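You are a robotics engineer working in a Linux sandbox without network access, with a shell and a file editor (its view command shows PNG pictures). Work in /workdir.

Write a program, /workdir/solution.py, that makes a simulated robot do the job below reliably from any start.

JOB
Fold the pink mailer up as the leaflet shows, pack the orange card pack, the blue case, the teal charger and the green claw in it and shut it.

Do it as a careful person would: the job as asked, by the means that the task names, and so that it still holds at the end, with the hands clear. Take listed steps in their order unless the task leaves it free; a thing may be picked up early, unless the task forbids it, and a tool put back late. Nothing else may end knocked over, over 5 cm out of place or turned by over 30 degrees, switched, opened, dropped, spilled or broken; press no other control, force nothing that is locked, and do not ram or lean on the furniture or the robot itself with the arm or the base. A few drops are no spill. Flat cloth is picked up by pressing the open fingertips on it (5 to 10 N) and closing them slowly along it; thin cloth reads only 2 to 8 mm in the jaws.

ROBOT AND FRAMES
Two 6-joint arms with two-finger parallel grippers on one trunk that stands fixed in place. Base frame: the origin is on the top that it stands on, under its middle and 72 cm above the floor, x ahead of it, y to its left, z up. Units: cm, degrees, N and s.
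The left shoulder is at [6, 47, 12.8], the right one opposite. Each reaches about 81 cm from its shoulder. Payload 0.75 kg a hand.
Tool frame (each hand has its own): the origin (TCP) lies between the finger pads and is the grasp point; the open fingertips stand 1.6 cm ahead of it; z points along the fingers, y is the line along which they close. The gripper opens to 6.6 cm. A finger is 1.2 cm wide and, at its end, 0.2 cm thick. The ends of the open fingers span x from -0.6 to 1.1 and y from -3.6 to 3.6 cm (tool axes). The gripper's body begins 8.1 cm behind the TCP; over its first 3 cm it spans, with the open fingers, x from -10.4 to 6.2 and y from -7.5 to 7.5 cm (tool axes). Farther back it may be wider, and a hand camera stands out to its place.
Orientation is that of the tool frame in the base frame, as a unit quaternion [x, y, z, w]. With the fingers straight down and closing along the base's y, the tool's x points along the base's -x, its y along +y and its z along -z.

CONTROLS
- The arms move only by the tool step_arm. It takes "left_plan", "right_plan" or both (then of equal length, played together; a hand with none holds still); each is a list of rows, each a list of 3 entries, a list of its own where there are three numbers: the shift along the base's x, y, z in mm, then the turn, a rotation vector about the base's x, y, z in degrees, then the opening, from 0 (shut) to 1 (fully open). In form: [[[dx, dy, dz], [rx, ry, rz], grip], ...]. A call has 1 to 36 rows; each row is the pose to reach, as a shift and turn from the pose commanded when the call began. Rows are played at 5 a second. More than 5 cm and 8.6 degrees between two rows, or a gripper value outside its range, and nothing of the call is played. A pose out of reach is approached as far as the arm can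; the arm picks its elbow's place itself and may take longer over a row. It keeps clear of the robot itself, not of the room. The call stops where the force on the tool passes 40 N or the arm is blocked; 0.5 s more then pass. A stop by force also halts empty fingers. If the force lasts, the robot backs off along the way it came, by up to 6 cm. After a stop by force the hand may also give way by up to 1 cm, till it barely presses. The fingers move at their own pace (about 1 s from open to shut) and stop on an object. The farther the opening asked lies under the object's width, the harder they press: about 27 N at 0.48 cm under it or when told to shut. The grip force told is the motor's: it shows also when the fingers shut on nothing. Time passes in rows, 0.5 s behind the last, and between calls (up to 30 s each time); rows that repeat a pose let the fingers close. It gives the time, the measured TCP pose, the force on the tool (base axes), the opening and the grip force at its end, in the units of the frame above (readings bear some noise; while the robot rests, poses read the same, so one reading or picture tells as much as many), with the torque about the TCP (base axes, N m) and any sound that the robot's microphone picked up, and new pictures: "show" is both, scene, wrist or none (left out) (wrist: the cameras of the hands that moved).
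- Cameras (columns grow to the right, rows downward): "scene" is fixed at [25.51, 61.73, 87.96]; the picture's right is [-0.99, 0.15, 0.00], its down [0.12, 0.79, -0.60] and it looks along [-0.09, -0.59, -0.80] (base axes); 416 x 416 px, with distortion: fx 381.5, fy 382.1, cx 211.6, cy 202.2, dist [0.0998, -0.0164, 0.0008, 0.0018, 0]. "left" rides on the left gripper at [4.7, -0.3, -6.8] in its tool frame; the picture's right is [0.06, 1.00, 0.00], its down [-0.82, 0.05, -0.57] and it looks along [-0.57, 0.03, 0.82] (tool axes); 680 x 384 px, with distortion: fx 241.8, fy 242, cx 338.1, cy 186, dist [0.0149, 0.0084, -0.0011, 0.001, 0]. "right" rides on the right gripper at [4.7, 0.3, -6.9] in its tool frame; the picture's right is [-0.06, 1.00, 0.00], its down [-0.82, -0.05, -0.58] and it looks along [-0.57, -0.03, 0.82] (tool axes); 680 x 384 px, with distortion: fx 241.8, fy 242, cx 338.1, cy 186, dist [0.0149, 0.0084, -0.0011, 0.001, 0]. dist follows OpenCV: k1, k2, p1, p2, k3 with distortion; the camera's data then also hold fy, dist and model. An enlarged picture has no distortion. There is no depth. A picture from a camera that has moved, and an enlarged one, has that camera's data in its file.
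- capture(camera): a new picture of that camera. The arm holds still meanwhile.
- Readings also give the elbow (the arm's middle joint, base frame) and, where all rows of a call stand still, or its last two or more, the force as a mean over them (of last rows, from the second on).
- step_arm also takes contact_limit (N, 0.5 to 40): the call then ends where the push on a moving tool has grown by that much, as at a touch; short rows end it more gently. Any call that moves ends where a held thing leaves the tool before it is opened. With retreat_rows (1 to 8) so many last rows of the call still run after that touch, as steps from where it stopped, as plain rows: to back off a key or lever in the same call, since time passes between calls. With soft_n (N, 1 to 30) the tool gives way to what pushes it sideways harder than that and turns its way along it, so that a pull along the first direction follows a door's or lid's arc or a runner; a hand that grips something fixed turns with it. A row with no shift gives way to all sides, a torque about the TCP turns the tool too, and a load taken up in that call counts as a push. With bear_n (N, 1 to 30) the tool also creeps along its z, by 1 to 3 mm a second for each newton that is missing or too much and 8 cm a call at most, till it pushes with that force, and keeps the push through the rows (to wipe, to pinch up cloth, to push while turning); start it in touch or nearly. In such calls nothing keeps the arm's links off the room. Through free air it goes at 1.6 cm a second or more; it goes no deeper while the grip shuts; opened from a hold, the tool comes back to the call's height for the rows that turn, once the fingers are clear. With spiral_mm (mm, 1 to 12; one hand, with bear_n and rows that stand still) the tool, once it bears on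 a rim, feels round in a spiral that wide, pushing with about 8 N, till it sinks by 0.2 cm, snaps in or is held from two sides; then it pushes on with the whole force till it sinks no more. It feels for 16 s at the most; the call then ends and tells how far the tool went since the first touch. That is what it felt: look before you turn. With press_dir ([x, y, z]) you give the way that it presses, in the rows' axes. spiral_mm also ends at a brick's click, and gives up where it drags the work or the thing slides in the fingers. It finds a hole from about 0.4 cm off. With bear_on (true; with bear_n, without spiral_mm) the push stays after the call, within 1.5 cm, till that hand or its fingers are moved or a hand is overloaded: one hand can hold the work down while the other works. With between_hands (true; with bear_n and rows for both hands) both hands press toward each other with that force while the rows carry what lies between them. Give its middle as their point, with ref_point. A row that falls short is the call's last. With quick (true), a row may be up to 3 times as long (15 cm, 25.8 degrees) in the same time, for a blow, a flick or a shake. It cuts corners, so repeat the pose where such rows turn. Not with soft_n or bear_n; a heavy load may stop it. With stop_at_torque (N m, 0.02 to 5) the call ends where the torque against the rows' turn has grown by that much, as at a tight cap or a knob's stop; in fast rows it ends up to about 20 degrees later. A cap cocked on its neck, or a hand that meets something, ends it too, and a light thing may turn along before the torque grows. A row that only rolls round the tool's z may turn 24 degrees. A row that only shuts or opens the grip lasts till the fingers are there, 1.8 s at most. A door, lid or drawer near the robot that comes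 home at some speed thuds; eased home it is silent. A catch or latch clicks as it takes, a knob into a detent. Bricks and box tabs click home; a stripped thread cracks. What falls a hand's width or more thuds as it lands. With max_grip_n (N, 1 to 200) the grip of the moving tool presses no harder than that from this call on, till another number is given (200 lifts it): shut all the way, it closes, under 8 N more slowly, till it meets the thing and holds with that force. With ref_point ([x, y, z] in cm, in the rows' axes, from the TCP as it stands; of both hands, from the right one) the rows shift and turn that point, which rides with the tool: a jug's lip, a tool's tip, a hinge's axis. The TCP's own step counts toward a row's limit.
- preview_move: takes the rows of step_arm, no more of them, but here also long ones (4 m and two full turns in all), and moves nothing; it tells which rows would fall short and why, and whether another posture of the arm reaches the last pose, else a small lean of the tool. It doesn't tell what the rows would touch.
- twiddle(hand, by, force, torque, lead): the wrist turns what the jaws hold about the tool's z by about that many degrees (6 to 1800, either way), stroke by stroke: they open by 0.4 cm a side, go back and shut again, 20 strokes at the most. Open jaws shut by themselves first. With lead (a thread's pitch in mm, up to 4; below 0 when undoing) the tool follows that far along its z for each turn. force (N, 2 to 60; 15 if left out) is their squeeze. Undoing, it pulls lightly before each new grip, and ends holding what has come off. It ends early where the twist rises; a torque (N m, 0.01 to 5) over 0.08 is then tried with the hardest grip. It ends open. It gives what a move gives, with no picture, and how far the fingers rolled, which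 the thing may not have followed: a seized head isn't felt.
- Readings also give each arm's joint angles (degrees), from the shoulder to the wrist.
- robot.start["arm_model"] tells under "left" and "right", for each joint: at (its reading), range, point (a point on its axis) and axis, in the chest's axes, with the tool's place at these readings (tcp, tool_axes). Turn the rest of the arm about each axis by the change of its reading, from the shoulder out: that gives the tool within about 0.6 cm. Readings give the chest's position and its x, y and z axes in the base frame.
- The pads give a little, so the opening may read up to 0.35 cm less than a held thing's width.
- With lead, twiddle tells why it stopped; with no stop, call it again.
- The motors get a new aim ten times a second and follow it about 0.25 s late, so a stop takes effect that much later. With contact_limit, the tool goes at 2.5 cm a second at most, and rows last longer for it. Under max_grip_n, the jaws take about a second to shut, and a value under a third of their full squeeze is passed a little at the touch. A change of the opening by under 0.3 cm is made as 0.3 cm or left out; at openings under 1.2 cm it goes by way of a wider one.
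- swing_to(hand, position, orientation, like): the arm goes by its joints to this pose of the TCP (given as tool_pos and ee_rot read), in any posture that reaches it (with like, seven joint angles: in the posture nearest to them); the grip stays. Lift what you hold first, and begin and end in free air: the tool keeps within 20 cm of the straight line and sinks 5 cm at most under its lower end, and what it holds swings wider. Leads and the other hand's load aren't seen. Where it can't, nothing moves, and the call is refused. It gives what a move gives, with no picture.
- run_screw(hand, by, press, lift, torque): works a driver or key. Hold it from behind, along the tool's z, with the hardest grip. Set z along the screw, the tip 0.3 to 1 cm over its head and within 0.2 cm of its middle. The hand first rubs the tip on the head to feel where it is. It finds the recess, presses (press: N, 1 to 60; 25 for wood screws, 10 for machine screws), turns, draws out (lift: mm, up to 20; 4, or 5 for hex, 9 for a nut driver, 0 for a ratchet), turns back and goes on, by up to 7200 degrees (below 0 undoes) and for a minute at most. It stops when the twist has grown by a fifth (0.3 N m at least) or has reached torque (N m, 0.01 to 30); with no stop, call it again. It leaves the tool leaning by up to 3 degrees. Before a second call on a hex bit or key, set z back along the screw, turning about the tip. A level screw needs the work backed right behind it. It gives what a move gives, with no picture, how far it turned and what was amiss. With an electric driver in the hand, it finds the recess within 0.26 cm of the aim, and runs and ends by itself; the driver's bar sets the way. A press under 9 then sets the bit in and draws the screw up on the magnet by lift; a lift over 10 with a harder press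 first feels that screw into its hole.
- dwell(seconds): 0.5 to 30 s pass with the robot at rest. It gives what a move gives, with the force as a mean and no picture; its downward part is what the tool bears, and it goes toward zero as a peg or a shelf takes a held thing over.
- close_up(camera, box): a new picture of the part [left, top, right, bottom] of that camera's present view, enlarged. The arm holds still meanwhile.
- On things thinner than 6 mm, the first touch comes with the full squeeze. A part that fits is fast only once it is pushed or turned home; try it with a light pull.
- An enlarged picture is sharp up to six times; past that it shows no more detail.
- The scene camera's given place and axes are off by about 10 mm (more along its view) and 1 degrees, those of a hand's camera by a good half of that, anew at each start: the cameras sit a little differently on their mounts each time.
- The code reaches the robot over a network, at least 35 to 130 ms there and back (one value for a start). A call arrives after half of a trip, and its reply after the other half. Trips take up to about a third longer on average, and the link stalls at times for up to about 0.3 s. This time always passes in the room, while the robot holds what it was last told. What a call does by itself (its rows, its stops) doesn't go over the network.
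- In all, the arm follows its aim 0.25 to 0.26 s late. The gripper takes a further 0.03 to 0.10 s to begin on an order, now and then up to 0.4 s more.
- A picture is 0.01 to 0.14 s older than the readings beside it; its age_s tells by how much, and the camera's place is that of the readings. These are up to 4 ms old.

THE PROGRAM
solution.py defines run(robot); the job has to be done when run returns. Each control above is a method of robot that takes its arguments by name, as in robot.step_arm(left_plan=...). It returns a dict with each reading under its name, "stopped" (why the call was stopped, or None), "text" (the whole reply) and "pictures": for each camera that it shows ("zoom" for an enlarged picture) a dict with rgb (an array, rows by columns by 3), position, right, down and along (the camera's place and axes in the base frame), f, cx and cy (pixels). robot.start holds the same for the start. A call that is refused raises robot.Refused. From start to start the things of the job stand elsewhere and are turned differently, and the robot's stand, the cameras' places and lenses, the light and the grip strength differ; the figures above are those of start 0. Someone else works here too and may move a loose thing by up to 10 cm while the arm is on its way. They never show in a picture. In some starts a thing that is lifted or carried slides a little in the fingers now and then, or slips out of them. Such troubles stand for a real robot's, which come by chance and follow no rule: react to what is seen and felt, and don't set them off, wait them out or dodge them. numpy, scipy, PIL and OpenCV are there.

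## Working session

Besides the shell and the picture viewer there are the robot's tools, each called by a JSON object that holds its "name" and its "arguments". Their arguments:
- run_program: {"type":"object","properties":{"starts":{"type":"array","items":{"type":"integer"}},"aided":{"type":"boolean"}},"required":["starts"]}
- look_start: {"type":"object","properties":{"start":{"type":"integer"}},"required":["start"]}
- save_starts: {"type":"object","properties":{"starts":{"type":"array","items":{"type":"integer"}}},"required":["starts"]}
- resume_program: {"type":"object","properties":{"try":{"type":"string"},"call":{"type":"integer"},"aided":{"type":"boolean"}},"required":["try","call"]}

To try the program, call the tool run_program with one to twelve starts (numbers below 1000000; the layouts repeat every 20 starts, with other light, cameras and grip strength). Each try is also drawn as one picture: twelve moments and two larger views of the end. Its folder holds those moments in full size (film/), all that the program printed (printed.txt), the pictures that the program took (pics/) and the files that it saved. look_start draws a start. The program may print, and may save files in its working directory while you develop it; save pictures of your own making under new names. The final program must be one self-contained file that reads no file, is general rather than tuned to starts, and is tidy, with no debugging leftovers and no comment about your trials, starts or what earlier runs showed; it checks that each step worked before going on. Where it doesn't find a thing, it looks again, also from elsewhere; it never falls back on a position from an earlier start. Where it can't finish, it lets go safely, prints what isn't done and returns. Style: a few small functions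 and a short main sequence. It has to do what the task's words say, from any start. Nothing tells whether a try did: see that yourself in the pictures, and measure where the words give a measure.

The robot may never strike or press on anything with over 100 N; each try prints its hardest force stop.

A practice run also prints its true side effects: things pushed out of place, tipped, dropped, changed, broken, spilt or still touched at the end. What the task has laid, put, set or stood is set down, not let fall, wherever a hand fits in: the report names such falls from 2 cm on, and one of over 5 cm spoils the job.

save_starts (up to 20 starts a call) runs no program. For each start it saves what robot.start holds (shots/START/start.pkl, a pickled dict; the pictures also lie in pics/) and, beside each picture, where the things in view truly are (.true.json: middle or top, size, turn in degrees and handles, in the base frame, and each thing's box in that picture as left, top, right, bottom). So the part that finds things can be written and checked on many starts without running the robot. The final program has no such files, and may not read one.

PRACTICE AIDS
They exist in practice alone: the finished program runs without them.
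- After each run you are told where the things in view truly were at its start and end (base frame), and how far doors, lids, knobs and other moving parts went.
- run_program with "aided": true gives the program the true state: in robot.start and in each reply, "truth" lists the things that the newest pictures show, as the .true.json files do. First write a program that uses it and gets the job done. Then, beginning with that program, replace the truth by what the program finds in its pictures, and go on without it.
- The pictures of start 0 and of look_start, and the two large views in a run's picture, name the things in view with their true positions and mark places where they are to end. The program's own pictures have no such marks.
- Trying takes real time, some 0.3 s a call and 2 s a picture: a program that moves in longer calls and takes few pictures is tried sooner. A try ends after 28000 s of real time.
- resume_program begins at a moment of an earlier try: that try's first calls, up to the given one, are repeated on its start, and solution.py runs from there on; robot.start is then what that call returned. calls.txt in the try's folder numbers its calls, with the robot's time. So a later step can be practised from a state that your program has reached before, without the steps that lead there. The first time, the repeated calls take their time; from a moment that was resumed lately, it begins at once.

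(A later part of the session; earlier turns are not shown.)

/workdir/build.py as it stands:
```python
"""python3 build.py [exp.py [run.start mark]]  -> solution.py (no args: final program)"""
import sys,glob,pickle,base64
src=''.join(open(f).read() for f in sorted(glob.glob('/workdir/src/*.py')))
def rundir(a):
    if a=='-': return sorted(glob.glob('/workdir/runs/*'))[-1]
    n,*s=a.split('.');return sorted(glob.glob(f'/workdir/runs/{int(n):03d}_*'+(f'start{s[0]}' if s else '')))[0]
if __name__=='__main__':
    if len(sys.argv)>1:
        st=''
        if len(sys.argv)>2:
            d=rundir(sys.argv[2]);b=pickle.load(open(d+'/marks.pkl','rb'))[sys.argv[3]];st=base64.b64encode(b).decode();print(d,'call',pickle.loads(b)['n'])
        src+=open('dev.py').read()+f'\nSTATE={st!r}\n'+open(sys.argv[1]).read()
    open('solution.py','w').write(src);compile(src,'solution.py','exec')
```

{"name": "run_program", "arguments": {"starts": [222,339,349,319,405,406,416,303], "aided": true}}

```text
start 222: the program ran to its end; ended at 105 s after 63 calls; force stops 0; side effects: none; picture: runs/057_start222/film.png
truly, at the start (base frame, cm): pink mailer middle [18.8, -7.7, 0.2], turned 117.0 degrees; orange card pack middle [2.5, 27.5, 1.6], turned 94.0 degrees; pink mailer inside top [18.4, -7.9, 0.3], turned 117.0 degrees; blue case middle [11.1, 27.9, 1.6], turned 84.0 degrees; teal charger middle [25.9, 27.7, 1.7], turned 170.0 degrees; green claw middle [18.5, 27.0, 2.4], turned 98.0 degrees; pink mailer front wall middle [27.5, -3.3, 0.2], turned to 0.0 degrees (shut 90.0, open 0.0); pink mailer right front ear middle [21.3, 8.7, 0.2], turned to -0.0 degrees (shut 90.0, open 0.0); pink mailer right outer wall middle [12.4, 4.7, 0.2], turned to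 0.0 degrees (shut 90.0, open 0.0); pink mailer left front ear middle [33.5, -15.4, 0.2], turned to -0.0 degrees (shut 90.0, open 0.0); pink mailer right wall top middle [10.9, 7.9, 0.2], turned to 0.0 degrees (shut 90.0, open 0.0); pink mailer right inner wall middle [9.3, 10.9, 0.2], turned to 0.0 degrees (shut 90.0, open 0.0); pink mailer left outer wall middle [25.1, -20.2, 0.2], turned to 0.0 degrees (shut 90.0, open 0.0); pink mailer back wall middle [10.0, -12.2, 0.2], turned to -0.0 degrees (shut 90.0, open 0.0); pink mailer left wall top middle [26.7, -23.3, 0.2], turned to 0.0 degrees (shut 90.0, open 0.0); pink mailer right back ear middle [4.0, -0.1, 0.2], turned to 0.0 degrees (shut 90.0, open 0.0)
truly, at the end (base frame, cm): pink mailer middle [18.8, -7.7, 0.2], turned 117.0 degrees; orange card pack middle [2.5, 27.5, 1.6], turned 94.0 degrees; pink mailer inside top [18.4, -7.9, 0.3], turned 117.0 degrees; blue case middle [11.1, 27.9, 1.6], turned 84.0 degrees; teal charger middle [25.9, 27.7, 1.7], turned 170.0 degrees; green claw middle [18.5, 27.0, 2.4], turned 98.0 degrees; pink mailer left inner wall middle [28.2, -26.4, 0.2], turned to 0.0 degrees (shut 90.0, open 0.0); pink mailer left wall top middle [26.7, -23.3, 0.2], turned to 0.0 degrees (shut 90.0, open 0.0); small work board middle [14.0, 27.5, 0.3], turned 90.0 degrees; pink mailer left outer wall middle [25.1, -20.2, 0.2], turned to 0.0 degrees (shut 90.0, open 0.0); pink mailer left back ear middle [16.2, -24.1, 0.2], turned to 0.0 degrees (shut 90.0, open 0.0); pink mailer left front ear middle [33.5, -15.4, 0.2], turned to -0.0 degrees (shut 90.0, open 0.0); pink mailer left lid wing middle [6.7, -27.4, 0.2], turned to 0.0 degrees (shut 90.0, open 0.0)
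truly, parts that move: pink mailer front wall turns from 90 (shut) to 0 (open) degrees: 0 at the start, 0 to 0 on the way, 0 at the end; pink mailer right front ear turns from 90 (shut) to 0 (open) degrees: -0 at the start, -0 to -0 on the way, -0 at the end; pink mailer right outer wall turns from 90 (shut) to 0 (open) degrees: 0 at the start, 0 to 0 on the way, 0 at the end; pink mailer left front ear turns from 90 (shut) to 0 (open) degrees: -0 at the start, -0 to -0 on the way, -0 at the end; pink mailer right wall top turns from 90 (shut) to 0 (open) degrees: 0 at the start, 0 to 0 on the way, 0 at the end; pink mailer right inner wall turns from 90 (shut) to 0 (open) degrees: 0 at the start, 0 to 0 on the way, 0 at the end; pink mailer left outer wall turns from 90 (shut) to 0 (open) degrees: 0 at the start, 0 to 0 on the way, 0 at the end; pink mailer back wall turns from 90 (shut) to 0 (open) degrees: -0 at the start, -0 to -0 on the way, -0 at the end

start 339: the program ran to its end; ended at 108 s after 63 calls; force stops 0; side effects: none; picture: runs/057_start339/film.png
truly, at the start (base frame, cm): pink mailer middle [12.6, -27.7, 0.2], turned 59.0 degrees; orange card pack middle [12.7, 21.9, 1.6], turned 50.0 degrees; pink mailer inside top [12.2, -27.5, 0.3], turned 59.0 degrees; blue case middle [19.2, 16.2, 1.6], turned 40.0 degrees; teal charger middle [29.8, 5.9, 1.7], turned 126.0 degrees; green claw middle [24.0, 10.5, 2.4], turned 54.0 degrees; small work board middle [21.0, 13.9, 0.3], turned 46.0 degrees; pink mailer right front ear middle [27.8, -21.1, 0.2], turned to -0.0 degrees (shut 90.0, open 0.0); pink mailer right inner wall middle [23.3, -9.8, 0.2], turned to 0.0 degrees (shut 90.0, open 0.0); pink mailer right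 wall top middle [21.6, -12.7, 0.2], turned to 0.0 degrees (shut 90.0, open 0.0); pink mailer front wall middle [21.0, -32.7, 0.2], turned to 0.0 degrees (shut 90.0, open 0.0); pink mailer right outer wall middle [19.8, -15.7, 0.2], turned to 0.0 degrees (shut 90.0, open 0.0); pink mailer right back ear middle [11.2, -11.2, 0.2], turned to 0.0 degrees (shut 90.0, open 0.0); pink mailer left front ear middle [14.0, -44.2, 0.2], turned to -0.0 degrees (shut 90.0, open 0.0); pink mailer back wall middle [4.2, -22.7, 0.2], turned to -0.0 degrees (shut 90.0, open 0.0); pink mailer right lid wing middle [2.0, -7.3, 0.2], turned to 0.0 degrees (shut 90.0, open 0.0)
truly, at the end (base frame, cm): pink mailer middle [12.6, -27.7, 0.2], turned 59.0 degrees; orange card pack middle [12.7, 21.9, 1.6], turned 50.0 degrees; pink mailer inside top [12.2, -27.5, 0.3], turned 59.0 degrees; blue case middle [19.2, 16.2, 1.6], turned 40.0 degrees; teal charger middle [29.8, 5.9, 1.7], turned 126.0 degrees; green claw middle [24.0, 10.5, 2.4], turned 54.0 degrees; pink mailer front wall middle [21.0, -32.7, 0.2], turned to 0.0 degrees (shut 90.0, open 0.0); pink mailer left front ear middle [14.0, -44.2, 0.2], turned to -0.0 degrees (shut 90.0, open 0.0); pink mailer right front ear middle [27.8, -21.1, 0.2], turned to -0.0 degrees (shut 90.0, open 0.0); pink mailer left outer wall middle [5.4, -39.7, 0.2], turned to 0.0 degrees (shut 90.0, open 0.0); pink mailer left wall top middle [3.6, -42.7, 0.2], turned to 0.0 degrees (shut 90.0, open 0.0); pink mailer left inner wall middle [1.8, -45.6, 0.2], turned to 0.0 degrees (shut 90.0, open 0.0); pink mailer right outer wall middle [19.8, -15.7, 0.2], turned to 0.0 degrees (shut 90.0, open 0.0); small work board middle [21.0, 13.9, 0.3],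 turned 46.0 degrees; pink mailer right wall top middle [21.6, -12.7, 0.2], turned to 0.0 degrees (shut 90.0, open 0.0)
truly, parts that move: pink mailer right front ear turns from 90 (shut) to 0 (open) degrees: -0 at the start, -0 to -0 on the way, -0 at the end; pink mailer right inner wall turns from 90 (shut) to 0 (open) degrees: 0 at the start, 0 to 0 on the way, 0 at the end; pink mailer right wall top turns from 90 (shut) to 0 (open) degrees: 0 at the start, 0 to 0 on the way, 0 at the end; pink mailer front wall turns from 90 (shut) to 0 (open) degrees: 0 at the start, 0 to 0 on the way, 0 at the end; pink mailer right outer wall turns from 90 (shut) to 0 (open) degrees: 0 at the start, 0 to 0 on the way, 0 at the end; pink mailer right back ear turns from 90 (shut) to 0 (open) degrees: 0 at the start, 0 to 0 on the way, 0 at the end; pink mailer left front ear turns from 90 (shut) to 0 (open) degrees: -0 at the start, -0 to -0 on the way, -0 at the end; pink mailer back wall turns from 90 (shut) to 0 (open) degrees: -0 at the start, -0 to -0 on the way, -0 at the end

start 349: the program ran to its end; ended at 99 s after 62 calls; force stops 0; side effects: none; picture: runs/057_start349/film.png
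truly, at the start (base frame, cm): pink mailer middle [14.2, -24.0, 0.2], turned 58.0 degrees; orange card pack middle [31.8, 14.1, 1.6], turned 49.0 degrees; pink mailer inside top [13.9, -23.8, 0.3], turned 58.0 degrees; blue case middle [38.2, 8.3, 1.6], turned 39.0 degrees; teal charger middle [48.5, -2.2, 1.7], turned 125.0 degrees; green claw middle [42.8, 2.5, 2.4], turned 53.0 degrees; small work board middle [40.0, 6.0, 0.3], turned 45.0 degrees; pink mailer right inner wall middle [25.3, -6.2, 0.2], turned to 0.0 degrees (shut 90.0, open 0.0); pink mailer right wall top middle [23.5, -9.1, 0.2], turned to 0.0 degrees (shut 90.0, open 0.0); pink mailer right outer wall middle [21.6, -12.1, 0.2], turned to 0.0 degrees (shut 90.0, open 0.0); pink mailer right front ear middle [29.6, -17.6, 0.2], turned to -0.0 degrees (shut 90.0, open 0.0); pink mailer right back ear middle [13.2, -7.4, 0.2], turned to 0.0 degrees (shut 90.0, open 0.0); pink mailer front wall middle [22.5, -29.1, 0.2], turned to 0.0 degrees (shut 90.0, open 0.0); pink mailer left front ear middle [15.3, -40.5, 0.2], turned to -0.0 degrees (shut 90.0, open 0.0); pink mailer right lid wing middle [4.0, -3.4, 0.2], turned to 0.0 degrees (shut 90.0, open 0.0); pink mailer left outer wall middle [6.8, -35.9, 0.2], turned to 0.0 degrees (shut 90.0, open 0.0)
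truly, at the end (base frame, cm): pink mailer middle [14.2, -24.0, 0.2], turned 58.0 degrees; orange card pack middle [31.8, 14.1, 1.6], turned 49.0 degrees; pink mailer inside top [13.9, -23.8, 0.3], turned 58.0 degrees; blue case middle [38.2, 8.3, 1.6], turned 39.0 degrees; teal charger middle [48.5, -2.2, 1.7], turned 125.0 degrees; green claw middle [42.8, 2.5, 2.4], turned 53.0 degrees; pink mailer left front ear middle [15.3, -40.5, 0.2], turned to -0.0 degrees (shut 90.0, open 0.0); pink mailer front wall middle [22.5, -29.1, 0.2], turned to 0.0 degrees (shut 90.0, open 0.0); pink mailer left outer wall middle [6.8, -35.9, 0.2], turned to 0.0 degrees (shut 90.0, open 0.0); pink mailer left wall top middle [5.0, -38.8, 0.2], turned to 0.0 degrees (shut 90.0, open 0.0); pink mailer right front ear middle [29.6, -17.6, 0.2], turned to -0.0 degrees (shut 90.0, open 0.0); pink mailer left inner wall middle [3.2, -41.7, 0.2], turned to 0.0 degrees (shut 90.0, open 0.0); pink mailer right outer wall middle [21.6, -12.1, 0.2], turned to 0.0 degrees (shut 90.0, open 0.0); pink mailer left back ear middle [-1.1, -30.3, 0.2], turned to 0.0 degrees (shut 90.0, open 0.0)
truly, parts that move: pink mailer right inner wall turns from 90 (shut) to 0 (open) degrees: 0 at the start, 0 to 0 on the way, 0 at the end; pink mailer right wall top turns from 90 (shut) to 0 (open) degrees: 0 at the start, 0 to 0 on the way, 0 at the end; pink mailer right outer wall turns from 90 (shut) to 0 (open) degrees: 0 at the start, 0 to 0 on the way, 0 at the end; pink mailer right front ear turns from 90 (shut) to 0 (open) degrees: -0 at the start, -0 to -0 on the way, -0 at the end; pink mailer right back ear turns from 90 (shut) to 0 (open) degrees: 0 at the start, 0 to 0 on the way, 0 at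 the end; pink mailer front wall turns from 90 (shut) to 0 (open) degrees: 0 at the start, 0 to 0 on the way, 0 at the end; pink mailer left front ear turns from 90 (shut) to 0 (open) degrees: -0 at the start, -0 to -0 on the way, -0 at the end; pink mailer right lid wing turns from 90 (shut) to 0 (open) degrees: 0 at the start, 0 to 0 on the way, 0 at the end

start 319: the program ran to its end; ended at 95 s after 62 calls; force stops 0; side effects: none; picture: runs/057_start319/film.png
truly, at the start (base frame, cm): pink mailer middle [12.6, -27.7, 0.2], turned 59.0 degrees; orange card pack middle [12.7, 21.9, 1.6], turned 50.0 degrees; pink mailer inside top [12.2, -27.5, 0.3], turned 59.0 degrees; blue case middle [19.2, 16.2, 1.6], turned 40.0 degrees; teal charger middle [29.8, 5.9, 1.7], turned 126.0 degrees; green claw middle [24.0, 10.5, 2.4], turned 54.0 degrees; small work board middle [21.0, 13.9, 0.3], turned 46.0 degrees; pink mailer right front ear middle [27.8, -21.1, 0.2], turned to -0.0 degrees (shut 90.0, open 0.0); pink mailer front wall middle [21.0, -32.7, 0.2], turned to 0.0 degrees (shut 90.0, open 0.0); pink mailer right inner wall middle [23.3, -9.8, 0.2], turned to 0.0 degrees (shut 90.0, open 0.0); pink mailer right wall top middle [21.6, -12.7, 0.2], turned to 0.0 degrees (shut 90.0, open 0.0); pink mailer right outer wall middle [19.8, -15.7, 0.2], turned to 0.0 degrees (shut 90.0, open 0.0); pink mailer left front ear middle [14.0, -44.2, 0.2], turned to -0.0 degrees (shut 90.0, open 0.0); pink mailer right back ear middle [11.2, -11.2, 0.2], turned to 0.0 degrees (shut 90.0, open 0.0); pink mailer left outer wall middle [5.4, -39.7, 0.2], turned to 0.0 degrees (shut 90.0, open 0.0); pink mailer back wall middle [4.2, -22.7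, 0.2], turned to -0.0 degrees (shut 90.0, open 0.0)
truly, at the end (base frame, cm): pink mailer middle [12.6, -27.7, 0.2], turned 59.0 degrees; orange card pack middle [12.7, 21.9, 1.6], turned 50.0 degrees; pink mailer inside top [12.2, -27.5, 0.3], turned 59.0 degrees; blue case middle [19.2, 16.2, 1.6], turned 40.0 degrees; teal charger middle [29.8, 5.9, 1.7], turned 126.0 degrees; green claw middle [24.0, 10.5, 2.4], turned 54.0 degrees; pink mailer front wall middle [21.0, -32.7, 0.2], turned to 0.0 degrees (shut 90.0, open 0.0); pink mailer left front ear middle [14.0, -44.2, 0.2], turned to -0.0 degrees (shut 90.0, open 0.0); pink mailer right front ear middle [27.8, -21.1, 0.2], turned to -0.0 degrees (shut 90.0, open 0.0); pink mailer left outer wall middle [5.4, -39.7, 0.2], turned to 0.0 degrees (shut 90.0, open 0.0); pink mailer right outer wall middle [19.8, -15.7, 0.2], turned to 0.0 degrees (shut 90.0, open 0.0); small work board middle [21.0, 13.9, 0.3], turned 46.0 degrees; pink mailer right wall top middle [21.6, -12.7, 0.2], turned to 0.0 degrees (shut 90.0, open 0.0); pink mailer left back ear middle [-2.6, -34.3, 0.2], turned to 0.0 degrees (shut 90.0, open 0.0); pink mailer back wall middle [4.2, -22.7, 0.2], turned to -0.0 degrees (shut 90.0, open 0.0)
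truly, parts that move: pink mailer right front ear turns from 90 (shut) to 0 (open) degrees: -0 at the start, -0 to -0 on the way, -0 at the end; pink mailer front wall turns from 90 (shut) to 0 (open) degrees: 0 at the start, 0 to 0 on the way, 0 at the end; pink mailer right inner wall turns from 90 (shut) to 0 (open) degrees: 0 at the start, 0 to 0 on the way, 0 at the end; pink mailer right wall top turns from 90 (shut) to 0 (open) degrees: 0 at the start, 0 to 0 on the way, 0 at the end; pink mailer right outer wall turns from 90 (shut) to 0 (open) degrees: 0 at the start, 0 to 0 on the way, 0 at the end; pink mailer left front ear turns from 90 (shut) to 0 (open) degrees: -0 at the start, -0 to -0 on the way, -0 at the end; pink mailer right back ear turns from 90 (shut) to 0 (open) degrees: 0 at the start, 0 to 0 on the way, 0 at the end; pink mailer left outer wall turns from 90 (shut) to 0 (open) degrees: 0 at the start, 0 to 0 on the way, 0 at the end

start 405: the program ran to its end; ended at 112 s after 62 calls; force stops 0; side effects: none; picture: runs/057_start405/film.png
truly, at the start (base frame, cm): pink mailer middle [17.8, -19.4, 0.2], turned 64.0 degrees; orange card pack middle [32.4, 13.5, 1.6], turned 47.0 degrees; pink mailer inside top [17.5, -19.2, 0.3], turned 64.0 degrees; blue case middle [38.6, 7.4, 1.6], turned 37.0 degrees; teal charger middle [48.5, -3.4, 1.7], turned 123.0 degrees; green claw middle [42.9, 1.5, 2.4], turned 51.0 degrees; small work board middle [40.2, 5.1, 0.3], turned 43.0 degrees; pink mailer right inner wall middle [26.8, -0.5, 0.2], turned to 0.0 degrees (shut 90.0, open 0.0); pink mailer right wall top middle [25.4, -3.6, 0.2], turned to 0.0 degrees (shut 90.0, open 0.0); pink mailer front wall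 middle [26.7, -23.6, 0.2], turned to 0.0 degrees (shut 90.0, open 0.0); pink mailer right outer wall middle [23.9, -6.8, 0.2], turned to 0.0 degrees (shut 90.0, open 0.0); pink mailer right front ear middle [32.4, -11.4, 0.2], turned to -0.0 degrees (shut 90.0, open 0.0); pink mailer left front ear middle [20.8, -35.7, 0.2], turned to -0.0 degrees (shut 90.0, open 0.0); pink mailer right back ear middle [14.9, -3.1, 0.2], turned to 0.0 degrees (shut 90.0, open 0.0); pink mailer left outer wall middle [11.8, -32.0, 0.2], turned to 0.0 degrees (shut 90.0, open 0.0); pink mailer left wall top middle [10.3, -35.2, 0.2], turned to 0.0 degrees (shut 90.0, open 0.0)
truly, at the end (base frame, cm): pink mailer middle [17.8, -19.4, 0.2], turned 64.0 degrees; orange card pack middle [32.4, 13.5, 1.6], turned 47.0 degrees; pink mailer inside top [17.5, -19.2, 0.3], turned 64.0 degrees; blue case middle [38.6, 7.4, 1.6], turned 37.0 degrees; teal charger middle [48.5, -3.4, 1.7], turned 123.0 degrees; green claw middle [42.9, 1.5, 2.4], turned 51.0 degrees; pink mailer left front ear middle [20.8, -35.7, 0.2], turned to -0.0 degrees (shut 90.0, open 0.0); pink mailer front wall middle [26.7, -23.6, 0.2], turned to 0.0 degrees (shut 90.0, open 0.0); pink mailer left wall top middle [10.3, -35.2, 0.2], turned to 0.0 degrees (shut 90.0, open 0.0); pink mailer left inner wall middle [8.8, -38.3, 0.2], turned to 0.0 degrees (shut 90.0, open 0.0); pink mailer left outer wall middle [11.8, -32.0, 0.2], turned to 0.0 degrees (shut 90.0, open 0.0); pink mailer left back ear middle [3.3, -27.4, 0.2], turned to 0.0 degrees (shut 90.0, open 0.0); pink mailer right front ear middle [32.4, -11.4, 0.2], turned to -0.0 degrees (shut 90.0, open 0.0)
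truly, parts that move: pink mailer right inner wall turns from 90 (shut) to 0 (open) degrees: 0 at the start, 0 to 0 on the way, 0 at the end; pink mailer right wall top turns from 90 (shut) to 0 (open) degrees: 0 at the start, 0 to 0 on the way, 0 at the end; pink mailer front wall turns from 90 (shut) to 0 (open) degrees: 0 at the start, 0 to 0 on the way, 0 at the end; pink mailer right outer wall turns from 90 (shut) to 0 (open) degrees: 0 at the start, 0 to 0 on the way, 0 at the end; pink mailer right front ear turns from 90 (shut) to 0 (open) degrees: -0 at the start, -0 to -0 on the way, -0 at the end; pink mailer left front ear turns from 90 (shut) to 0 (open) degrees: -0 at the start, -0 to -0 on the way, -0 at the end; pink mailer right back ear turns from 90 (shut) to 0 (open) degrees: 0 at the start, 0 to 0 on the way, 0 at the end; pink mailer left outer wall turns from 90 (shut) to 0 (open) degrees: 0 at the start, 0 to 0 on the way, 0 at the end

start 406: the program ran to its end; ended at 108 s after 64 calls; force stops 0; side effects: none; picture: runs/057_start406/film.png
truly, at the start (base frame, cm): pink mailer middle [20.0, -19.4, 0.2], turned 7.0 degrees; orange card pack middle [35.4, 17.7, 1.6], turned 49.0 degrees; pink mailer inside top [20.0, -19.0, 0.3], turned 7.0 degrees; blue case middle [41.7, 11.8, 1.6], turned 39.0 degrees; teal charger middle [52.0, 1.3, 1.7], turned 125.0 degrees; green claw middle [46.3, 6.0, 2.4], turned 53.0 degrees; pink mailer right wall top middle [37.4, -17.2, 0.2], turned to 0.0 degrees (shut 90.0, open 0.0); pink mailer right outer wall middle [33.9, -17.7, 0.2], turned to 0.0 degrees (shut 90.0, open 0.0); pink mailer right inner wall middle [40.8, -16.8, 0.2], turned to 0.0 degrees (shut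 90.0, open 0.0); pink mailer right front ear middle [34.6, -27.3, 0.2], turned to -0.0 degrees (shut 90.0, open 0.0); small work board middle [43.5, 9.5, 0.3], turned 45.0 degrees; pink mailer right back ear middle [32.2, -8.1, 0.2], turned to 0.0 degrees (shut 90.0, open 0.0); pink mailer front wall middle [21.2, -29.1, 0.2], turned to 0.0 degrees (shut 90.0, open 0.0); pink mailer right lid wing middle [29.6, 1.6, 0.2], turned to 0.0 degrees (shut 90.0, open 0.0); pink mailer back wall middle [18.8, -9.6, 0.2], turned to -0.0 degrees (shut 90.0, open 0.0); pink mailer tuck flap middle [16.5, 9.2, 0.2], turned to -0.0 degrees (shut 90.0, open 0.0)
truly, at the end (base frame, cm): pink mailer middle [20.0, -19.4, 0.2], turned 7.0 degrees; orange card pack middle [35.4, 17.7, 1.6], turned 49.0 degrees; pink mailer inside top [20.0, -19.0, 0.3], turned 7.0 degrees; blue case middle [41.7, 11.8, 1.6], turned 39.0 degrees; teal charger middle [52.0, 1.3, 1.7], turned 125.0 degrees; green claw middle [46.3, 6.0, 2.4], turned 53.0 degrees; pink mailer right front ear middle [34.6, -27.3, 0.2], turned to -0.0 degrees (shut 90.0, open 0.0); pink mailer front wall middle [21.2, -29.1, 0.2], turned to 0.0 degrees (shut 90.0, open 0.0); pink mailer left front ear middle [7.8, -30.6, 0.2], turned to -0.0 degrees (shut 90.0, open 0.0); pink mailer right outer wall middle [33.9, -17.7, 0.2], turned to 0.0 degrees (shut 90.0, open 0.0); pink mailer right wall top middle [37.4, -17.2, 0.2], turned to 0.0 degrees (shut 90.0, open 0.0); pink mailer right inner wall middle [40.8, -16.8, 0.2], turned to 0.0 degrees (shut 90.0, open 0.0); pink mailer left outer wall middle [6.1, -21.1, 0.2], turned to 0.0 degrees (shut 90.0, open 0.0)
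truly, parts that move: pink mailer right wall top turns from 90 (shut) to 0 (open) degrees: 0 at the start, 0 to 0 on the way, 0 at the end; pink mailer right outer wall turns from 90 (shut) to 0 (open) degrees: 0 at the start, 0 to 0 on the way, 0 at the end; pink mailer right inner wall turns from 90 (shut) to 0 (open) degrees: 0 at the start, 0 to 0 on the way, 0 at the end; pink mailer right front ear turns from 90 (shut) to 0 (open) degrees: -0 at the start, -0 to -0 on the way, -0 at the end; pink mailer right back ear turns from 90 (shut) to 0 (open) degrees: 0 at the start, 0 to 0 on the way, 0 at the end; pink mailer front wall turns from 90 (shut) to 0 (open) degrees: 0 at the start, 0 to 0 on the way, 0 at the end; pink mailer right lid wing turns from 90 (shut) to 0 (open) degrees: 0 at the start, 0 to 0 on the way, 0 at the end; pink mailer back wall turns from 90 (shut) to 0 (open) degrees: -0 at the start, -0 to -0 on the way, -0 at the end

start 416: the program ran to its end; ended at 115 s after 63 calls; force stops 0; side effects: none; picture: runs/057_start416/film.png
truly, at the start (base frame, cm): pink mailer middle [15.1, -21.4, 0.2], turned 37.0 degrees; orange card pack middle [31.8, 14.1, 1.6], turned 49.0 degrees; pink mailer inside top [14.9, -21.1, 0.3], turned 37.0 degrees; blue case middle [38.2, 8.3, 1.6], turned 39.0 degrees; teal charger middle [48.5, -2.2, 1.7], turned 125.0 degrees; green claw middle [42.8, 2.5, 2.4], turned 53.0 degrees; small work board middle [40.0, 6.0, 0.3], turned 45.0 degrees; pink mailer right inner wall middle [31.8, -8.7, 0.2], turned to 0.0 degrees (shut 90.0, open 0.0); pink mailer right front ear middle [31.7, -20.9, 0.2], turned to -0.0 degrees (shut 90.0, open 0.0); pink mailer right wall top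 middle [29.0, -10.8, 0.2], turned to 0.0 degrees (shut 90.0, open 0.0); pink mailer right back ear middle [20.0, -5.5, 0.2], turned to 0.0 degrees (shut 90.0, open 0.0); pink mailer front wall middle [21.1, -29.2, 0.2], turned to 0.0 degrees (shut 90.0, open 0.0); pink mailer right outer wall middle [26.3, -12.9, 0.2], turned to 0.0 degrees (shut 90.0, open 0.0); pink mailer right lid wing middle [12.8, 1.5, 0.2], turned to 0.0 degrees (shut 90.0, open 0.0); pink mailer back wall middle [9.2, -13.6, 0.2], turned to -0.0 degrees (shut 90.0, open 0.0); pink mailer lid middle [3.3, -6.0, 0.2], turned to 0.0 degrees (shut 90.0, open 0.0)
truly, at the end (base frame, cm): pink mailer middle [15.1, -21.4, 0.2], turned 37.0 degrees; orange card pack middle [31.8, 14.1, 1.6], turned 49.0 degrees; pink mailer inside top [14.9, -21.1, 0.3], turned 37.0 degrees; blue case middle [38.2, 8.3, 1.6], turned 39.0 degrees; teal charger middle [48.5, -2.2, 1.7], turned 125.0 degrees; green claw middle [42.8, 2.5, 2.4], turned 53.0 degrees; pink mailer front wall middle [21.1, -29.2, 0.2], turned to 0.0 degrees (shut 90.0, open 0.0); pink mailer left front ear middle [10.3, -37.3, 0.2], turned to -0.0 degrees (shut 90.0, open 0.0); pink mailer right front ear middle [31.7, -20.9, 0.2], turned to -0.0 degrees (shut 90.0, open 0.0); pink mailer left outer wall middle [4.0, -29.9, 0.2], turned to 0.0 degrees (shut 90.0, open 0.0); pink mailer left wall top middle [1.3, -32.0, 0.2], turned to 0.0 degrees (shut 90.0, open 0.0); pink mailer right outer wall middle [26.3, -12.9, 0.2], turned to 0.0 degrees (shut 90.0, open 0.0); pink mailer left inner wall middle [-1.5, -34.1, 0.2], turned to 0.0 degrees (shut 90.0, open 0.0); pink mailer right wall top middle [29.0, -10.8, 0.2], turned to 0.0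 degrees (shut 90.0, open 0.0)
truly, parts that move: pink mailer right inner wall turns from 90 (shut) to 0 (open) degrees: 0 at the start, 0 to 0 on the way, 0 at the end; pink mailer right front ear turns from 90 (shut) to 0 (open) degrees: -0 at the start, -0 to -0 on the way, -0 at the end; pink mailer right wall top turns from 90 (shut) to 0 (open) degrees: 0 at the start, 0 to 0 on the way, 0 at the end; pink mailer right back ear turns from 90 (shut) to 0 (open) degrees: 0 at the start, 0 to 0 on the way, 0 at the end; pink mailer front wall turns from 90 (shut) to 0 (open) degrees: 0 at the start, 0 to 0 on the way, 0 at the end; pink mailer right outer wall turns from 90 (shut) to 0 (open) degrees: 0 at the start, 0 to 0 on the way, 0 at the end; pink mailer right lid wing turns from 90 (shut) to 0 (open) degrees: 0 at the start, 0 to 0 on the way, 0 at the end; pink mailer back wall turns from 90 (shut) to 0 (open) degrees: -0 at the start, -0 to -0 on the way, -0 at the end

start 303: the program ran to its end; ended at 106 s after 62 calls; force stops 0; side effects: none; picture: runs/057_start303/film.png
truly, at the start (base frame, cm): pink mailer middle [18.5, -7.8, 0.2], turned 113.0 degrees; orange card pack middle [2.5, 27.5, 1.6], turned 94.0 degrees; pink mailer inside top [18.2, -7.9, 0.3], turned 113.0 degrees; blue case middle [11.2, 27.9, 1.6], turned 84.0 degrees; teal charger middle [25.9, 27.7, 1.7], turned 170.0 degrees; green claw middle [18.5, 27.0, 2.4], turned 98.0 degrees; pink mailer front wall middle [27.5, -3.9, 0.2], turned to 0.0 degrees (shut 90.0, open 0.0); pink mailer right front ear middle [22.2, 8.4, 0.2], turned to -0.0 degrees (shut 90.0, open 0.0); pink mailer right outer wall middle [13.1, 5.1, 0.2], turned to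 0.0 degrees (shut 90.0, open 0.0); pink mailer right wall top middle [11.7, 8.3, 0.2], turned to 0.0 degrees (shut 90.0, open 0.0); pink mailer left front ear middle [32.7, -16.4, 0.2], turned to -0.0 degrees (shut 90.0, open 0.0); pink mailer right inner wall middle [10.4, 11.5, 0.2], turned to 0.0 degrees (shut 90.0, open 0.0); pink mailer left outer wall middle [24.0, -20.6, 0.2], turned to 0.0 degrees (shut 90.0, open 0.0); pink mailer back wall middle [9.5, -11.6, 0.2], turned to -0.0 degrees (shut 90.0, open 0.0); pink mailer right back ear middle [4.4, 0.9, 0.2], turned to 0.0 degrees (shut 90.0, open 0.0); pink mailer left wall top middle [25.4, -23.9, 0.2], turned to 0.0 degrees (shut 90.0, open 0.0)
truly, at the end (base frame, cm): pink mailer middle [18.5, -7.8, 0.2], turned 113.0 degrees; orange card pack middle [2.5, 27.5, 1.6], turned 94.0 degrees; pink mailer inside top [18.2, -7.9, 0.3], turned 113.0 degrees; blue case middle [11.2, 27.9, 1.6], turned 84.0 degrees; teal charger middle [25.9, 27.7, 1.7], turned 170.0 degrees; green claw middle [18.5, 27.0, 2.4], turned 98.0 degrees; pink mailer left inner wall middle [26.7, -27.0, 0.2], turned to 0.0 degrees (shut 90.0, open 0.0); pink mailer left wall top middle [25.4, -23.9, 0.2], turned to 0.0 degrees (shut 90.0, open 0.0); small work board middle [14.0, 27.5, 0.3], turned 90.0 degrees; pink mailer left outer wall middle [24.0, -20.6, 0.2], turned to 0.0 degrees (shut 90.0, open 0.0); pink mailer left back ear middle [14.9, -24.0, 0.2], turned to 0.0 degrees (shut 90.0, open 0.0); pink mailer left front ear middle [32.7, -16.4, 0.2], turned to -0.0 degrees (shut 90.0, open 0.0); pink mailer left lid wing middle [5.2, -26.5, 0.2], turned to 0.0 degrees (shut 90.0, open 0.0)
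truly, parts that move: pink mailer front wall turns from 90 (shut) to 0 (open) degrees: 0 at the start, 0 to 0 on the way, 0 at the end; pink mailer right front ear turns from 90 (shut) to 0 (open) degrees: -0 at the start, -0 to -0 on the way, -0 at the end; pink mailer right outer wall turns from 90 (shut) to 0 (open) degrees: 0 at the start, 0 to 0 on the way, 0 at the end; pink mailer right wall top turns from 90 (shut) to 0 (open) degrees: 0 at the start, 0 to 0 on the way, 0 at the end; pink mailer left front ear turns from 90 (shut) to 0 (open) degrees: -0 at the start, -0 to -0 on the way, -0 at the end; pink mailer right inner wall turns from 90 (shut) to 0 (open) degrees: 0 at the start, 0 to 0 on the way, 0 at the end; pink mailer left outer wall turns from 90 (shut) to 0 (open) degrees: 0 at the start, 0 to 0 on the way, 0 at the end; pink mailer back wall turns from 90 (shut) to 0 (open) degrees: -0 at the start, -0 to -0 on the way, -0 at the end
```

```bash
cd /workdir && for d in runs/057_*; do echo -n "${d: -3} "; tr '\n' ';' < $d/notes.txt; head -3 $d/calls.txt | tr '\n' ';'; echo; done; cat src/g_pack.py
```

```text
222 63 survey 19 -8 117 e 0.1 -0.0 -0;63 board [14.5 26.5  2. ] [14.  27.5  0. ];1 0.8 s swing_to;2 2.2 s swing_to;3 6.0 s step_arm;
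303 62 survey 19 -8 114 e 0.5 0.3 1;62 board [14. 27.  2.] [14.  27.5  0. ];1 0.8 s swing_to;2 2.1 s swing_to;3 5.9 s step_arm;
319 62 survey 13 -28 59 e 0.3 -0.2 0;62 board [ 21.5  13.5 -44. ] [ 21.   13.9 -44. ];1 1.3 s swing_to;2 2.2 s swing_to;3 4.2 s step_arm;
339 63 survey 13 -28 59 e 0.4 -0.2 0;63 board [ 21.5  13.  -44. ] [ 21.   13.9 -44. ];1 0.9 s swing_to;2 1.7 s swing_to;3 4.2 s step_arm;
349 62 survey 14 -24 58 e -0.7 0.0 0;62 board [ 39.   6. -44.] [ 40.   6. -45.];1 1.1 s swing_to;2 2.0 s swing_to;3 4.4 s step_arm;
405 62 survey 18 -19 65 e 0.3 0.1 1;62 board [ 40.   5. -46.] [ 40.2   5.1 -47. ];1 0.9 s swing_to;2 1.7 s swing_to;3 3.8 s step_arm;
406 64 survey 20 -19 7 e 0.4 0.2 -0;64 board [ 43.5   9.5 -44. ] [ 43.5   9.5 -45. ];1 0.8 s swing_to;2 1.6 s swing_to;3 4.0 s step_arm;
416 63 survey 15 -22 37 e -0.0 -0.2 -0;63 board [ 40.   5. -46.] [ 40.   6. -45.];1 0.9 s swing_to;2 1.7 s swing_to;3 4.0 s step_arm;


# ---------------------------------------------------------------- the things

# Size, how much its edges are rounded off, hue and its tolerance, how high above its foot the fingertips take it, and
# its x in the mailer. Fingers cannot go down close to a wall, so to make room for the next thing they go down
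# between the things at one x and push them apart, ending at another x and this wide.
Thing = namedtuple('Thing', 'size chamfer hue tolerance grip x spread')
THINGS = {'orange card pack': Thing((8.5, 5.2, 2), 0, 25, 15, .45, -4.1, None),
          'blue case': Thing((10.5, 3.9, 2), .4, 222, 20, .45, 4.7, (.65, .65, OPEN)),
          'teal charger': Thing((4, 3.4, 2.2), .25, 176, 20, .55, -.4, (3, 2.35, 3.3)),
          'green claw': Thing((8, 3.7, 3.5), .9, 125, 28, 2, 2.35, None)}
BOARD, PACKED_Y = .6, .3
PACKING_TOOLS = [pointing(bearing, tilt) for bearing in (-90, 90) for tilt in (0, 8, -8, 16, -16)]


def coloured(view, name):
    hue, saturation, value = view.hsv
    return (abs(hue - THINGS[name].hue) < THINGS[name].tolerance) & (saturation > .36) & (value > 24)


def spot_board(views):
    """The place of the dark board that the things lie on, or None."""
    def shape(points):
        beyond = np.maximum(abs(points[..., 0]) - 16, abs(points[..., 1]) - 8)
        return np.select([beyond < -2, beyond < 0, beyond < 1.5], [.3, 1, -1.3])

    grid, maps = table_grid((-15, -60), (70, 60), .5, BOARD), []
    for view in views:
        pixels, value = view.pixels(grid), view.hsv[2]
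        white = np.percentile(sample(value, pixels)[view.shows(pixels)], 85) if view.shows(pixels).any() else 1
        thing = np.any([coloured(view, name) for name in THINGS], 0)
        score = np.select([thing, view.is_pink | (value > .62 * white), value > .22 * white], [2, -1, 1])
        maps.append(sample(score, pixels))
    patches = [cv2.blur(sum(sample(coloured(view, name), view.pixels(grid)) for view in views), (3, 3)) > .6 for name in THINGS]
    among_things = np.uint8(sum(distance_transform_edt(~patch) < 34 for patch in patches if patch.any()) + 0 * maps[0] > 2)
    place, worth = best_match(np.sum(maps, 0) / (np.count_nonzero(maps, 0) + .3), grid, shape, 20, range(0, 180, 2), among_things)
    return place if worth > .5 else None


def spot_thing(cell, views, name):
    """The rough place of a thing on the table, or None."""
    grid = table_grid((-10, -60), (70, 60), .5, 2)
    votes = sum(cv2.blur(sample(coloured(view, name), view.pixels(grid)), (7, 7)) for view in views)
    votes = (votes - cv2.blur(votes, (31, 31))) * (cell.inland(grid) > 1)
    best = (votes / (1 + np.linalg.norm(grid - cell.board * [1, 1, 0], axis=-1) / 40)).argmax()
    return grid.reshape(-1, 3)[best] if votes.flat[best] > .4 else None


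def fit_thing(view, name, near, placing, guesses):
    """The numbers x for which a block of the thing's size, with the axes and middle placing(x), fills the thing's outline; or None.
    Part of the thing may be hidden, so the block may reach beyond the outline in some directions."""
    def errors(x):
        R, middle = placing(x)
        beyond = ((view.pixels(corners @ R.T + middle) @ directions).max(0) - extent) / scale
        return np.where(beyond > 0, .3 * np.tanh(beyond / .3) * in_picture, beyond)

    size, chamfer = THINGS[name][:2]
    corners = np.array([corner * (size - chamfer * cut) for corner in product((-.5, .5), repeat=3) for cut in 2 - 2 * np.eye(3)])
    directions = np.array([cos(np.arange(0, 360, 10)), sin(np.arange(0, 360, 10))])
    scale = view.scale(near)
    pixels = np.argwhere(cv2.morphologyEx(np.uint8(coloured(view, name)), cv2.MORPH_OPEN, np.ones((3, 3))))[:, ::-1]
    pixels = pixels[np.linalg.norm(pixels - view.pixels(near), axis=1) < (size[0] + 1) * scale]
    if len(pixels) < .3 * size[0] * size[1] * scale ** 2:
        return None
    chroma = (view.hsv[1] * view.hsv[2])[pixels[:, 1], pixels[:, 0]]
    pixels = pixels[chroma > .3 * np.percentile(chroma, 70)]        # without its glow on what is near
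    extent = (pixels @ directions).max(0)
    in_picture = (pixels[~view.shows(pixels)] @ directions).max(0, initial=-np.inf) < extent - 3
    best = min((least_squares(errors, guess, loss='soft_l1', f_scale=.2, x_scale=[1, 1, 15]) for guess in guesses), key=lambda fit: fit.cost)
    return best.x if best.fun.min() > -1 and (in_picture & (abs(best.fun) < .22)).sum() > max(5, .4 * in_picture.sum()) else None


def ground(cell, place):
    """The height of what a thing at this place lies on."""
    def within(middle, half):
        return (abs(((place - middle) @ turn(middle[2] * Z))[:2]) < half).all()

    return BOARD if within(cell.board, (16, 8)) else CARD if within(place_of(cell.box), (OUTER_X, WALL_Y)) else 0


def see_thing(cell, view, name):
    """The place (x, y, yaw) of a thing that lies in view, or None."""
    def placing(place):
        return turn(place[2] * Z), [*place[:2], ground(cell, near) + THINGS[name].size[2] / 2]

    near = spot_thing(cell, [view], name)
    return None if near is None else fit_thing(view, name, near, placing, [[*near[:2], yaw] for yaw in range(10, 180, 30)])


def lies_inside(cell, view, name):
    grid = table_grid((-9.5, -6), (9.6, 6.1), .25, 2) @ turn(cell.box['yaw'] * Z).T + place_of(cell.box) * [1, 1, 0]
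    return sample(coloured(view, name), view.pixels(grid)).sum() * .25 ** 2 > 4


def find_thing(cell, name):
    """Look for a thing around the board and the mailer, from several sides. Gives its place (None in the mailer) and the view."""
    for attempt, share in product(range(3), (0, 1, .5)):
        target = (cell.board + share * (place_of(cell.box) - cell.board)) * [1, 1, 0]
        hand = min(HANDS, key=lambda hand: np.linalg.norm(target - SHOULDER[hand]))
        cell.park(OTHER[hand])
        watch(cell, hand, target, attempt=attempt + len(cell.setbacks))
        view = cell.picture(hand)
        if lies_inside(cell, view, name):
            return None, view
        if (found := see_thing(cell, view, name)) is not None:
            return found, view
    raise Failed(f'the {name} is nowhere to be seen')


def setting_down(name, R, shift=0 * Z):
    """The poses over and at a thing's place in the mailer, if it hangs shifted from its proper place in the fingers."""
    thing = THINGS[name]
    return [Pose([thing.x, PACKED_Y, CARD + thing.grip + height] - shift, R, thing.size[1] - 1.5) for height in (10, 3, 0)]


def lower(arms, hand, pose):
    """Feel the way down to a pose. Gives the height above it at which something is in the way, or 0."""
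    for height in 3.6, 2.7, 1.8, .9, 0:
        arms.follow(hand, [pose._replace(tip=pose.tip + height * Z, step=.7 if height > 3 else .3)])
        if (reached := arms.pose(hand).tip[2] - pose.tip[2]) > height + .55:
            return reached
    return 0


def making_room(start, end, width):
    def stroke(arms, hand, path):
        arms.follow(hand, [path[-1]._replace(gap=0)] if lower(arms, hand, path[0]) > 1 else path[1:])

    return Work([[Pose(np.array([x, PACKED_Y, z]), R, gap, step=.1 if z < 1 else STEADY)
                  for x, z, gap in [(start, 10, 0), (start, .9, 0), *[(end, .9, width)] * 4, (end, 1.9, width - 1.5), (end, 10, width - 1.5)]]
                 for R in PACKING_TOOLS], stroke=stroke)


def shift_in_hand(cell, hand, name):
    """How far a thing that is held over the mailer has slid in the fingers, in the mailer's axes."""
    def placing(x):
        return R @ turn(x[2] * X) @ turn(90 * Z), middle + R @ [0, *x[:2]]

    R, middle = turn(cell.box['yaw'] * Z), cell.arms.pose(hand).tip + (THINGS[name].size[2] / 2 - THINGS[name].grip) * Z
    found = fit_thing(cell.picture(hand), name, middle, placing, [[.1, .1, tilt] for tilt in (-30, 5, 30)])
    return 0 * Z if found is None else np.array([0, np.clip(found[0], -2, 2), np.clip(found[1] + .3, -1.5, 0)])


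def picking_up(cell, hand, name, place, R):
    """The easier of two paths that pick a thing up so that it can be set down with the tool axes R, and its strain."""
    (_, width, height), grip = THINGS[name].size, THINGS[name].grip + .6 * (1 + R[2, 2])
    tip, wide, held = (ground(cell, place) + grip) * Z, min(OPEN, width + 2.2), width - 1.5
    path = [Pose(tip - 9 * R[:, 2], R, OPEN), Pose(tip + (height + .7 - grip) * R[:, 2] / R[2, 2], R, wide), Pose(tip, R, wide, step=CREEP)]
    path += [Pose(tip, R, wide)] + [Pose(tip, R, held)] * 4
    places = place + [[0, 0, 90], [0, 0, -90]]
    costs = strain(cell, hand, path, places)
    path = [at_place(places[costs.argmin()], pose) for pose in path]
    away = .9 * unit((path[-1].tip - SHOULDER[hand]) * [1, 1, 0]) * (distance(swept(path), BASES[hand]).min() < 9)
    return path + [Pose(path[-1].tip + away + up * Z, path[-1].R, held, step=step) for up, step in ((.6, .3), (3, SLOW), (7, STEADY))], costs.min()


def pick_up(cell, hand, name, place, R):
    """Come down on the thing in two stages, with a look at each in case it has been moved; then take it."""
    cell.park(OTHER[hand])
    stage = 0
    for _ in range(9):
        path, cost = picking_up(cell, hand, name, place, R)
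        if cost == np.inf:
            break
        if stage == 2:
            cell.arms.follow(hand, path[1:])
            if is_loaded(cell, hand):
                return path
            break
        cell.travel(hand, path[0])
        cell.arms.follow(hand, path[1:1 + stage])
        if (seen := see_thing(cell, cell.picture(hand), name)) is None:
            break
        seen[2] -= 180 * np.round((seen[2] - place[2]) / 180)
        if (abs((seen - place) @ turn(place[2] * Z)) > [(2, 2, 17), (1.5, .8, 17)][stage]).any():
            cell.arms.follow(hand, path[:1])
            place, stage = seen, 0
        else:
            place, stage = (seen, place)[stage], stage + 1
    raise Failed(f'the {name} could not be picked up')


def is_loaded(cell, hand):
    return cell.arms.pose(hand).gap > 1.5 and cell.arms.reading[hand + '_grasp_force'] > 3


def put_down(cell, hand, path):
    """Set down what the hand holds by going backward along a path that would pick it up."""
    now = cell.arms.aimed(hand)
    cell.arms.follow(hand, [Pose(now.tip + max(0, 10 - now.tip[2]) * Z, now.R, now.gap, step=SLOW)])
    cell.travel(hand, path[-1], load=True)
    cell.arms.follow(hand, [pose._replace(step=.3) for pose in path[:2:-1]] + path[3:4] * 3 + path[1::-1])


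def low_parts(hand, paths):
    """Balls for those parts of an arm that cannot pass over the open lid as it picks a thing up on these paths."""
    balls = np.vstack([arm_balls(hand, joints_for(hand, *path[2][:2]), OPEN) for path in paths])
    return balls[balls[:, 2] - balls[:, 3] < END['tuck'] - WALL_Y + 1]


def bring_nearer(cell, name, place, view):
    """With a leaning hand, take a thing that an upright one cannot reach to a free part of the board."""
    def cost(hand, tilt, where):
        path, effort = picking_up(cell, hand, name, where, pointing(90, tilt))
        return effort + abs(tilt) / 100 + 3 * (distance(swept(path), card).min() < 1)

    card = box_balls(cell.box)
    others = [spot for other in THINGS if other != name and (spot := spot_thing(cell, [view], other)) is not None]
    goals = [cell.board + turn(cell.board[2] * Z) @ [x, 0, yaw] for x in range(-12, 13, 3) for yaw in (60, 90, 120)]
    options = [(cost(hand, tilt, place) + cost(hand, tilt, goal) + min(cost(next_hand, 0, goal) for next_hand in HANDS), hand, tilt, goal)
               for goal in goals if all(np.linalg.norm((goal - spot)[:2]) > 8 for spot in others)
               for hand, tilt in product(HANDS, range(-40, 57, 8)) if cost(hand, tilt, place) < np.inf]
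    total, hand, tilt, goal = min(options, key=lambda option: option[0], default=[np.inf] * 4)
    if total == np.inf:
        raise Failed(f'the {name} is out of reach')
    paths = [picking_up(cell, hand, name, where, pointing(90, tilt))[0] for where in (place, goal)]
    work = packing_work(cell, name, goal) or Work([setting_down(name, R) for R in PACKING_TOOLS])
    arrange(cell, work._replace(spared=low_parts(hand, paths)))
    pick_up(cell, hand, name, place, pointing(90, tilt))
    put_down(cell, hand, paths[1])


def packing_work(cell, name, place):
    """The work of setting the thing down for the hand that has it easier, or None if it is hard for both."""
    best = 1.7 + len(cell.setbacks), None
    for hand in HANDS:
        picks = [(*picking_up(cell, hand, name, place, R), R) for R in PACKING_TOOLS]
        costs = [effort + 3 * (1 + R[2, 2]) for _, effort, R in picks]
        if min(costs) < best[0]:
            picks = [pick for pick, cost in zip(picks, costs) if cost < min(costs) + .4]
            work = Work([setting_down(name, R) for *_, R in picks], hands=[hand], spared=low_parts(hand, [path for path, *_ in picks]))
            best = min(best, (min(costs) + difficulty(cell, work) / 3, work), key=lambda option: option[0])
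    return best[1]


def carry(cell, name, place, work):
    """Take a thing to its place in the mailer. It may come to lie on another, as long as the lid will still shut."""
    plan, (_, width, height) = arrange(cell, work), THINGS[name].size
    hand, R = plan.worker, plan.path[0].R
    picked = pick_up(cell, hand, name, place, R)
    try:
        cell.travel(hand, on_box(cell, plan.path)[0], load=True)
        glance(cell)
        if not is_loaded(cell, hand):
            raise Failed(f'the {name} has slipped out')
        shift = shift_in_hand(cell, hand, name)
        for x in THINGS[name].x, 0, 4, -4:
            over, _, down = on_box(cell, setting_down(name, R, shift + (THINGS[name].x - x) * X))
            cell.arms.follow(hand, [over])
            if (above := lower(cell.arms, hand, down)) + height < 5.9:
                break
            cell.arms.follow(hand, [over])
        else:
            raise Failed(f'the {name} does not go down in the mailer')
    except Failed:
        if is_loaded(cell, hand):
            put_down(cell, hand, picked)
        raise
    cell.arms.follow(hand, [Pose(down.tip + (above + up) * Z, down.R, gap, step=SLOW)
                            for up, gap in [(0, down.gap), *[(0, width + .8)] * 4, (height + .8, width + .8)]] + [over._replace(gap=width + .8)])
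    return hand


def pack(cell, name):
    place, view = find_thing(cell, name)
    if place is not None and packing_work(cell, name, place) is None:
        bring_nearer(cell, name, place, view)
        place, view = find_thing(cell, name)
    if place is not None and (work := packing_work(cell, name, place)):
        view = cell.picture(carry(cell, name, place, work))
    if lies_inside(cell, view, name):
        cell.packed.append(name)
    look(cell)
```

```bash
cd /workdir && python3 build.py && cp -r src src_v10 && tail -5 solution.py && python3 -m pyflakes solution.py
```

```text
        print(f'Stopped: {failure}. Not done: {", ".join(to_do)}.')
        cell.arms.back_off()
    for hand in HANDS:
        with suppress(Failed):
            cell.park(hand)
python3.13: No module named pyflakes
```

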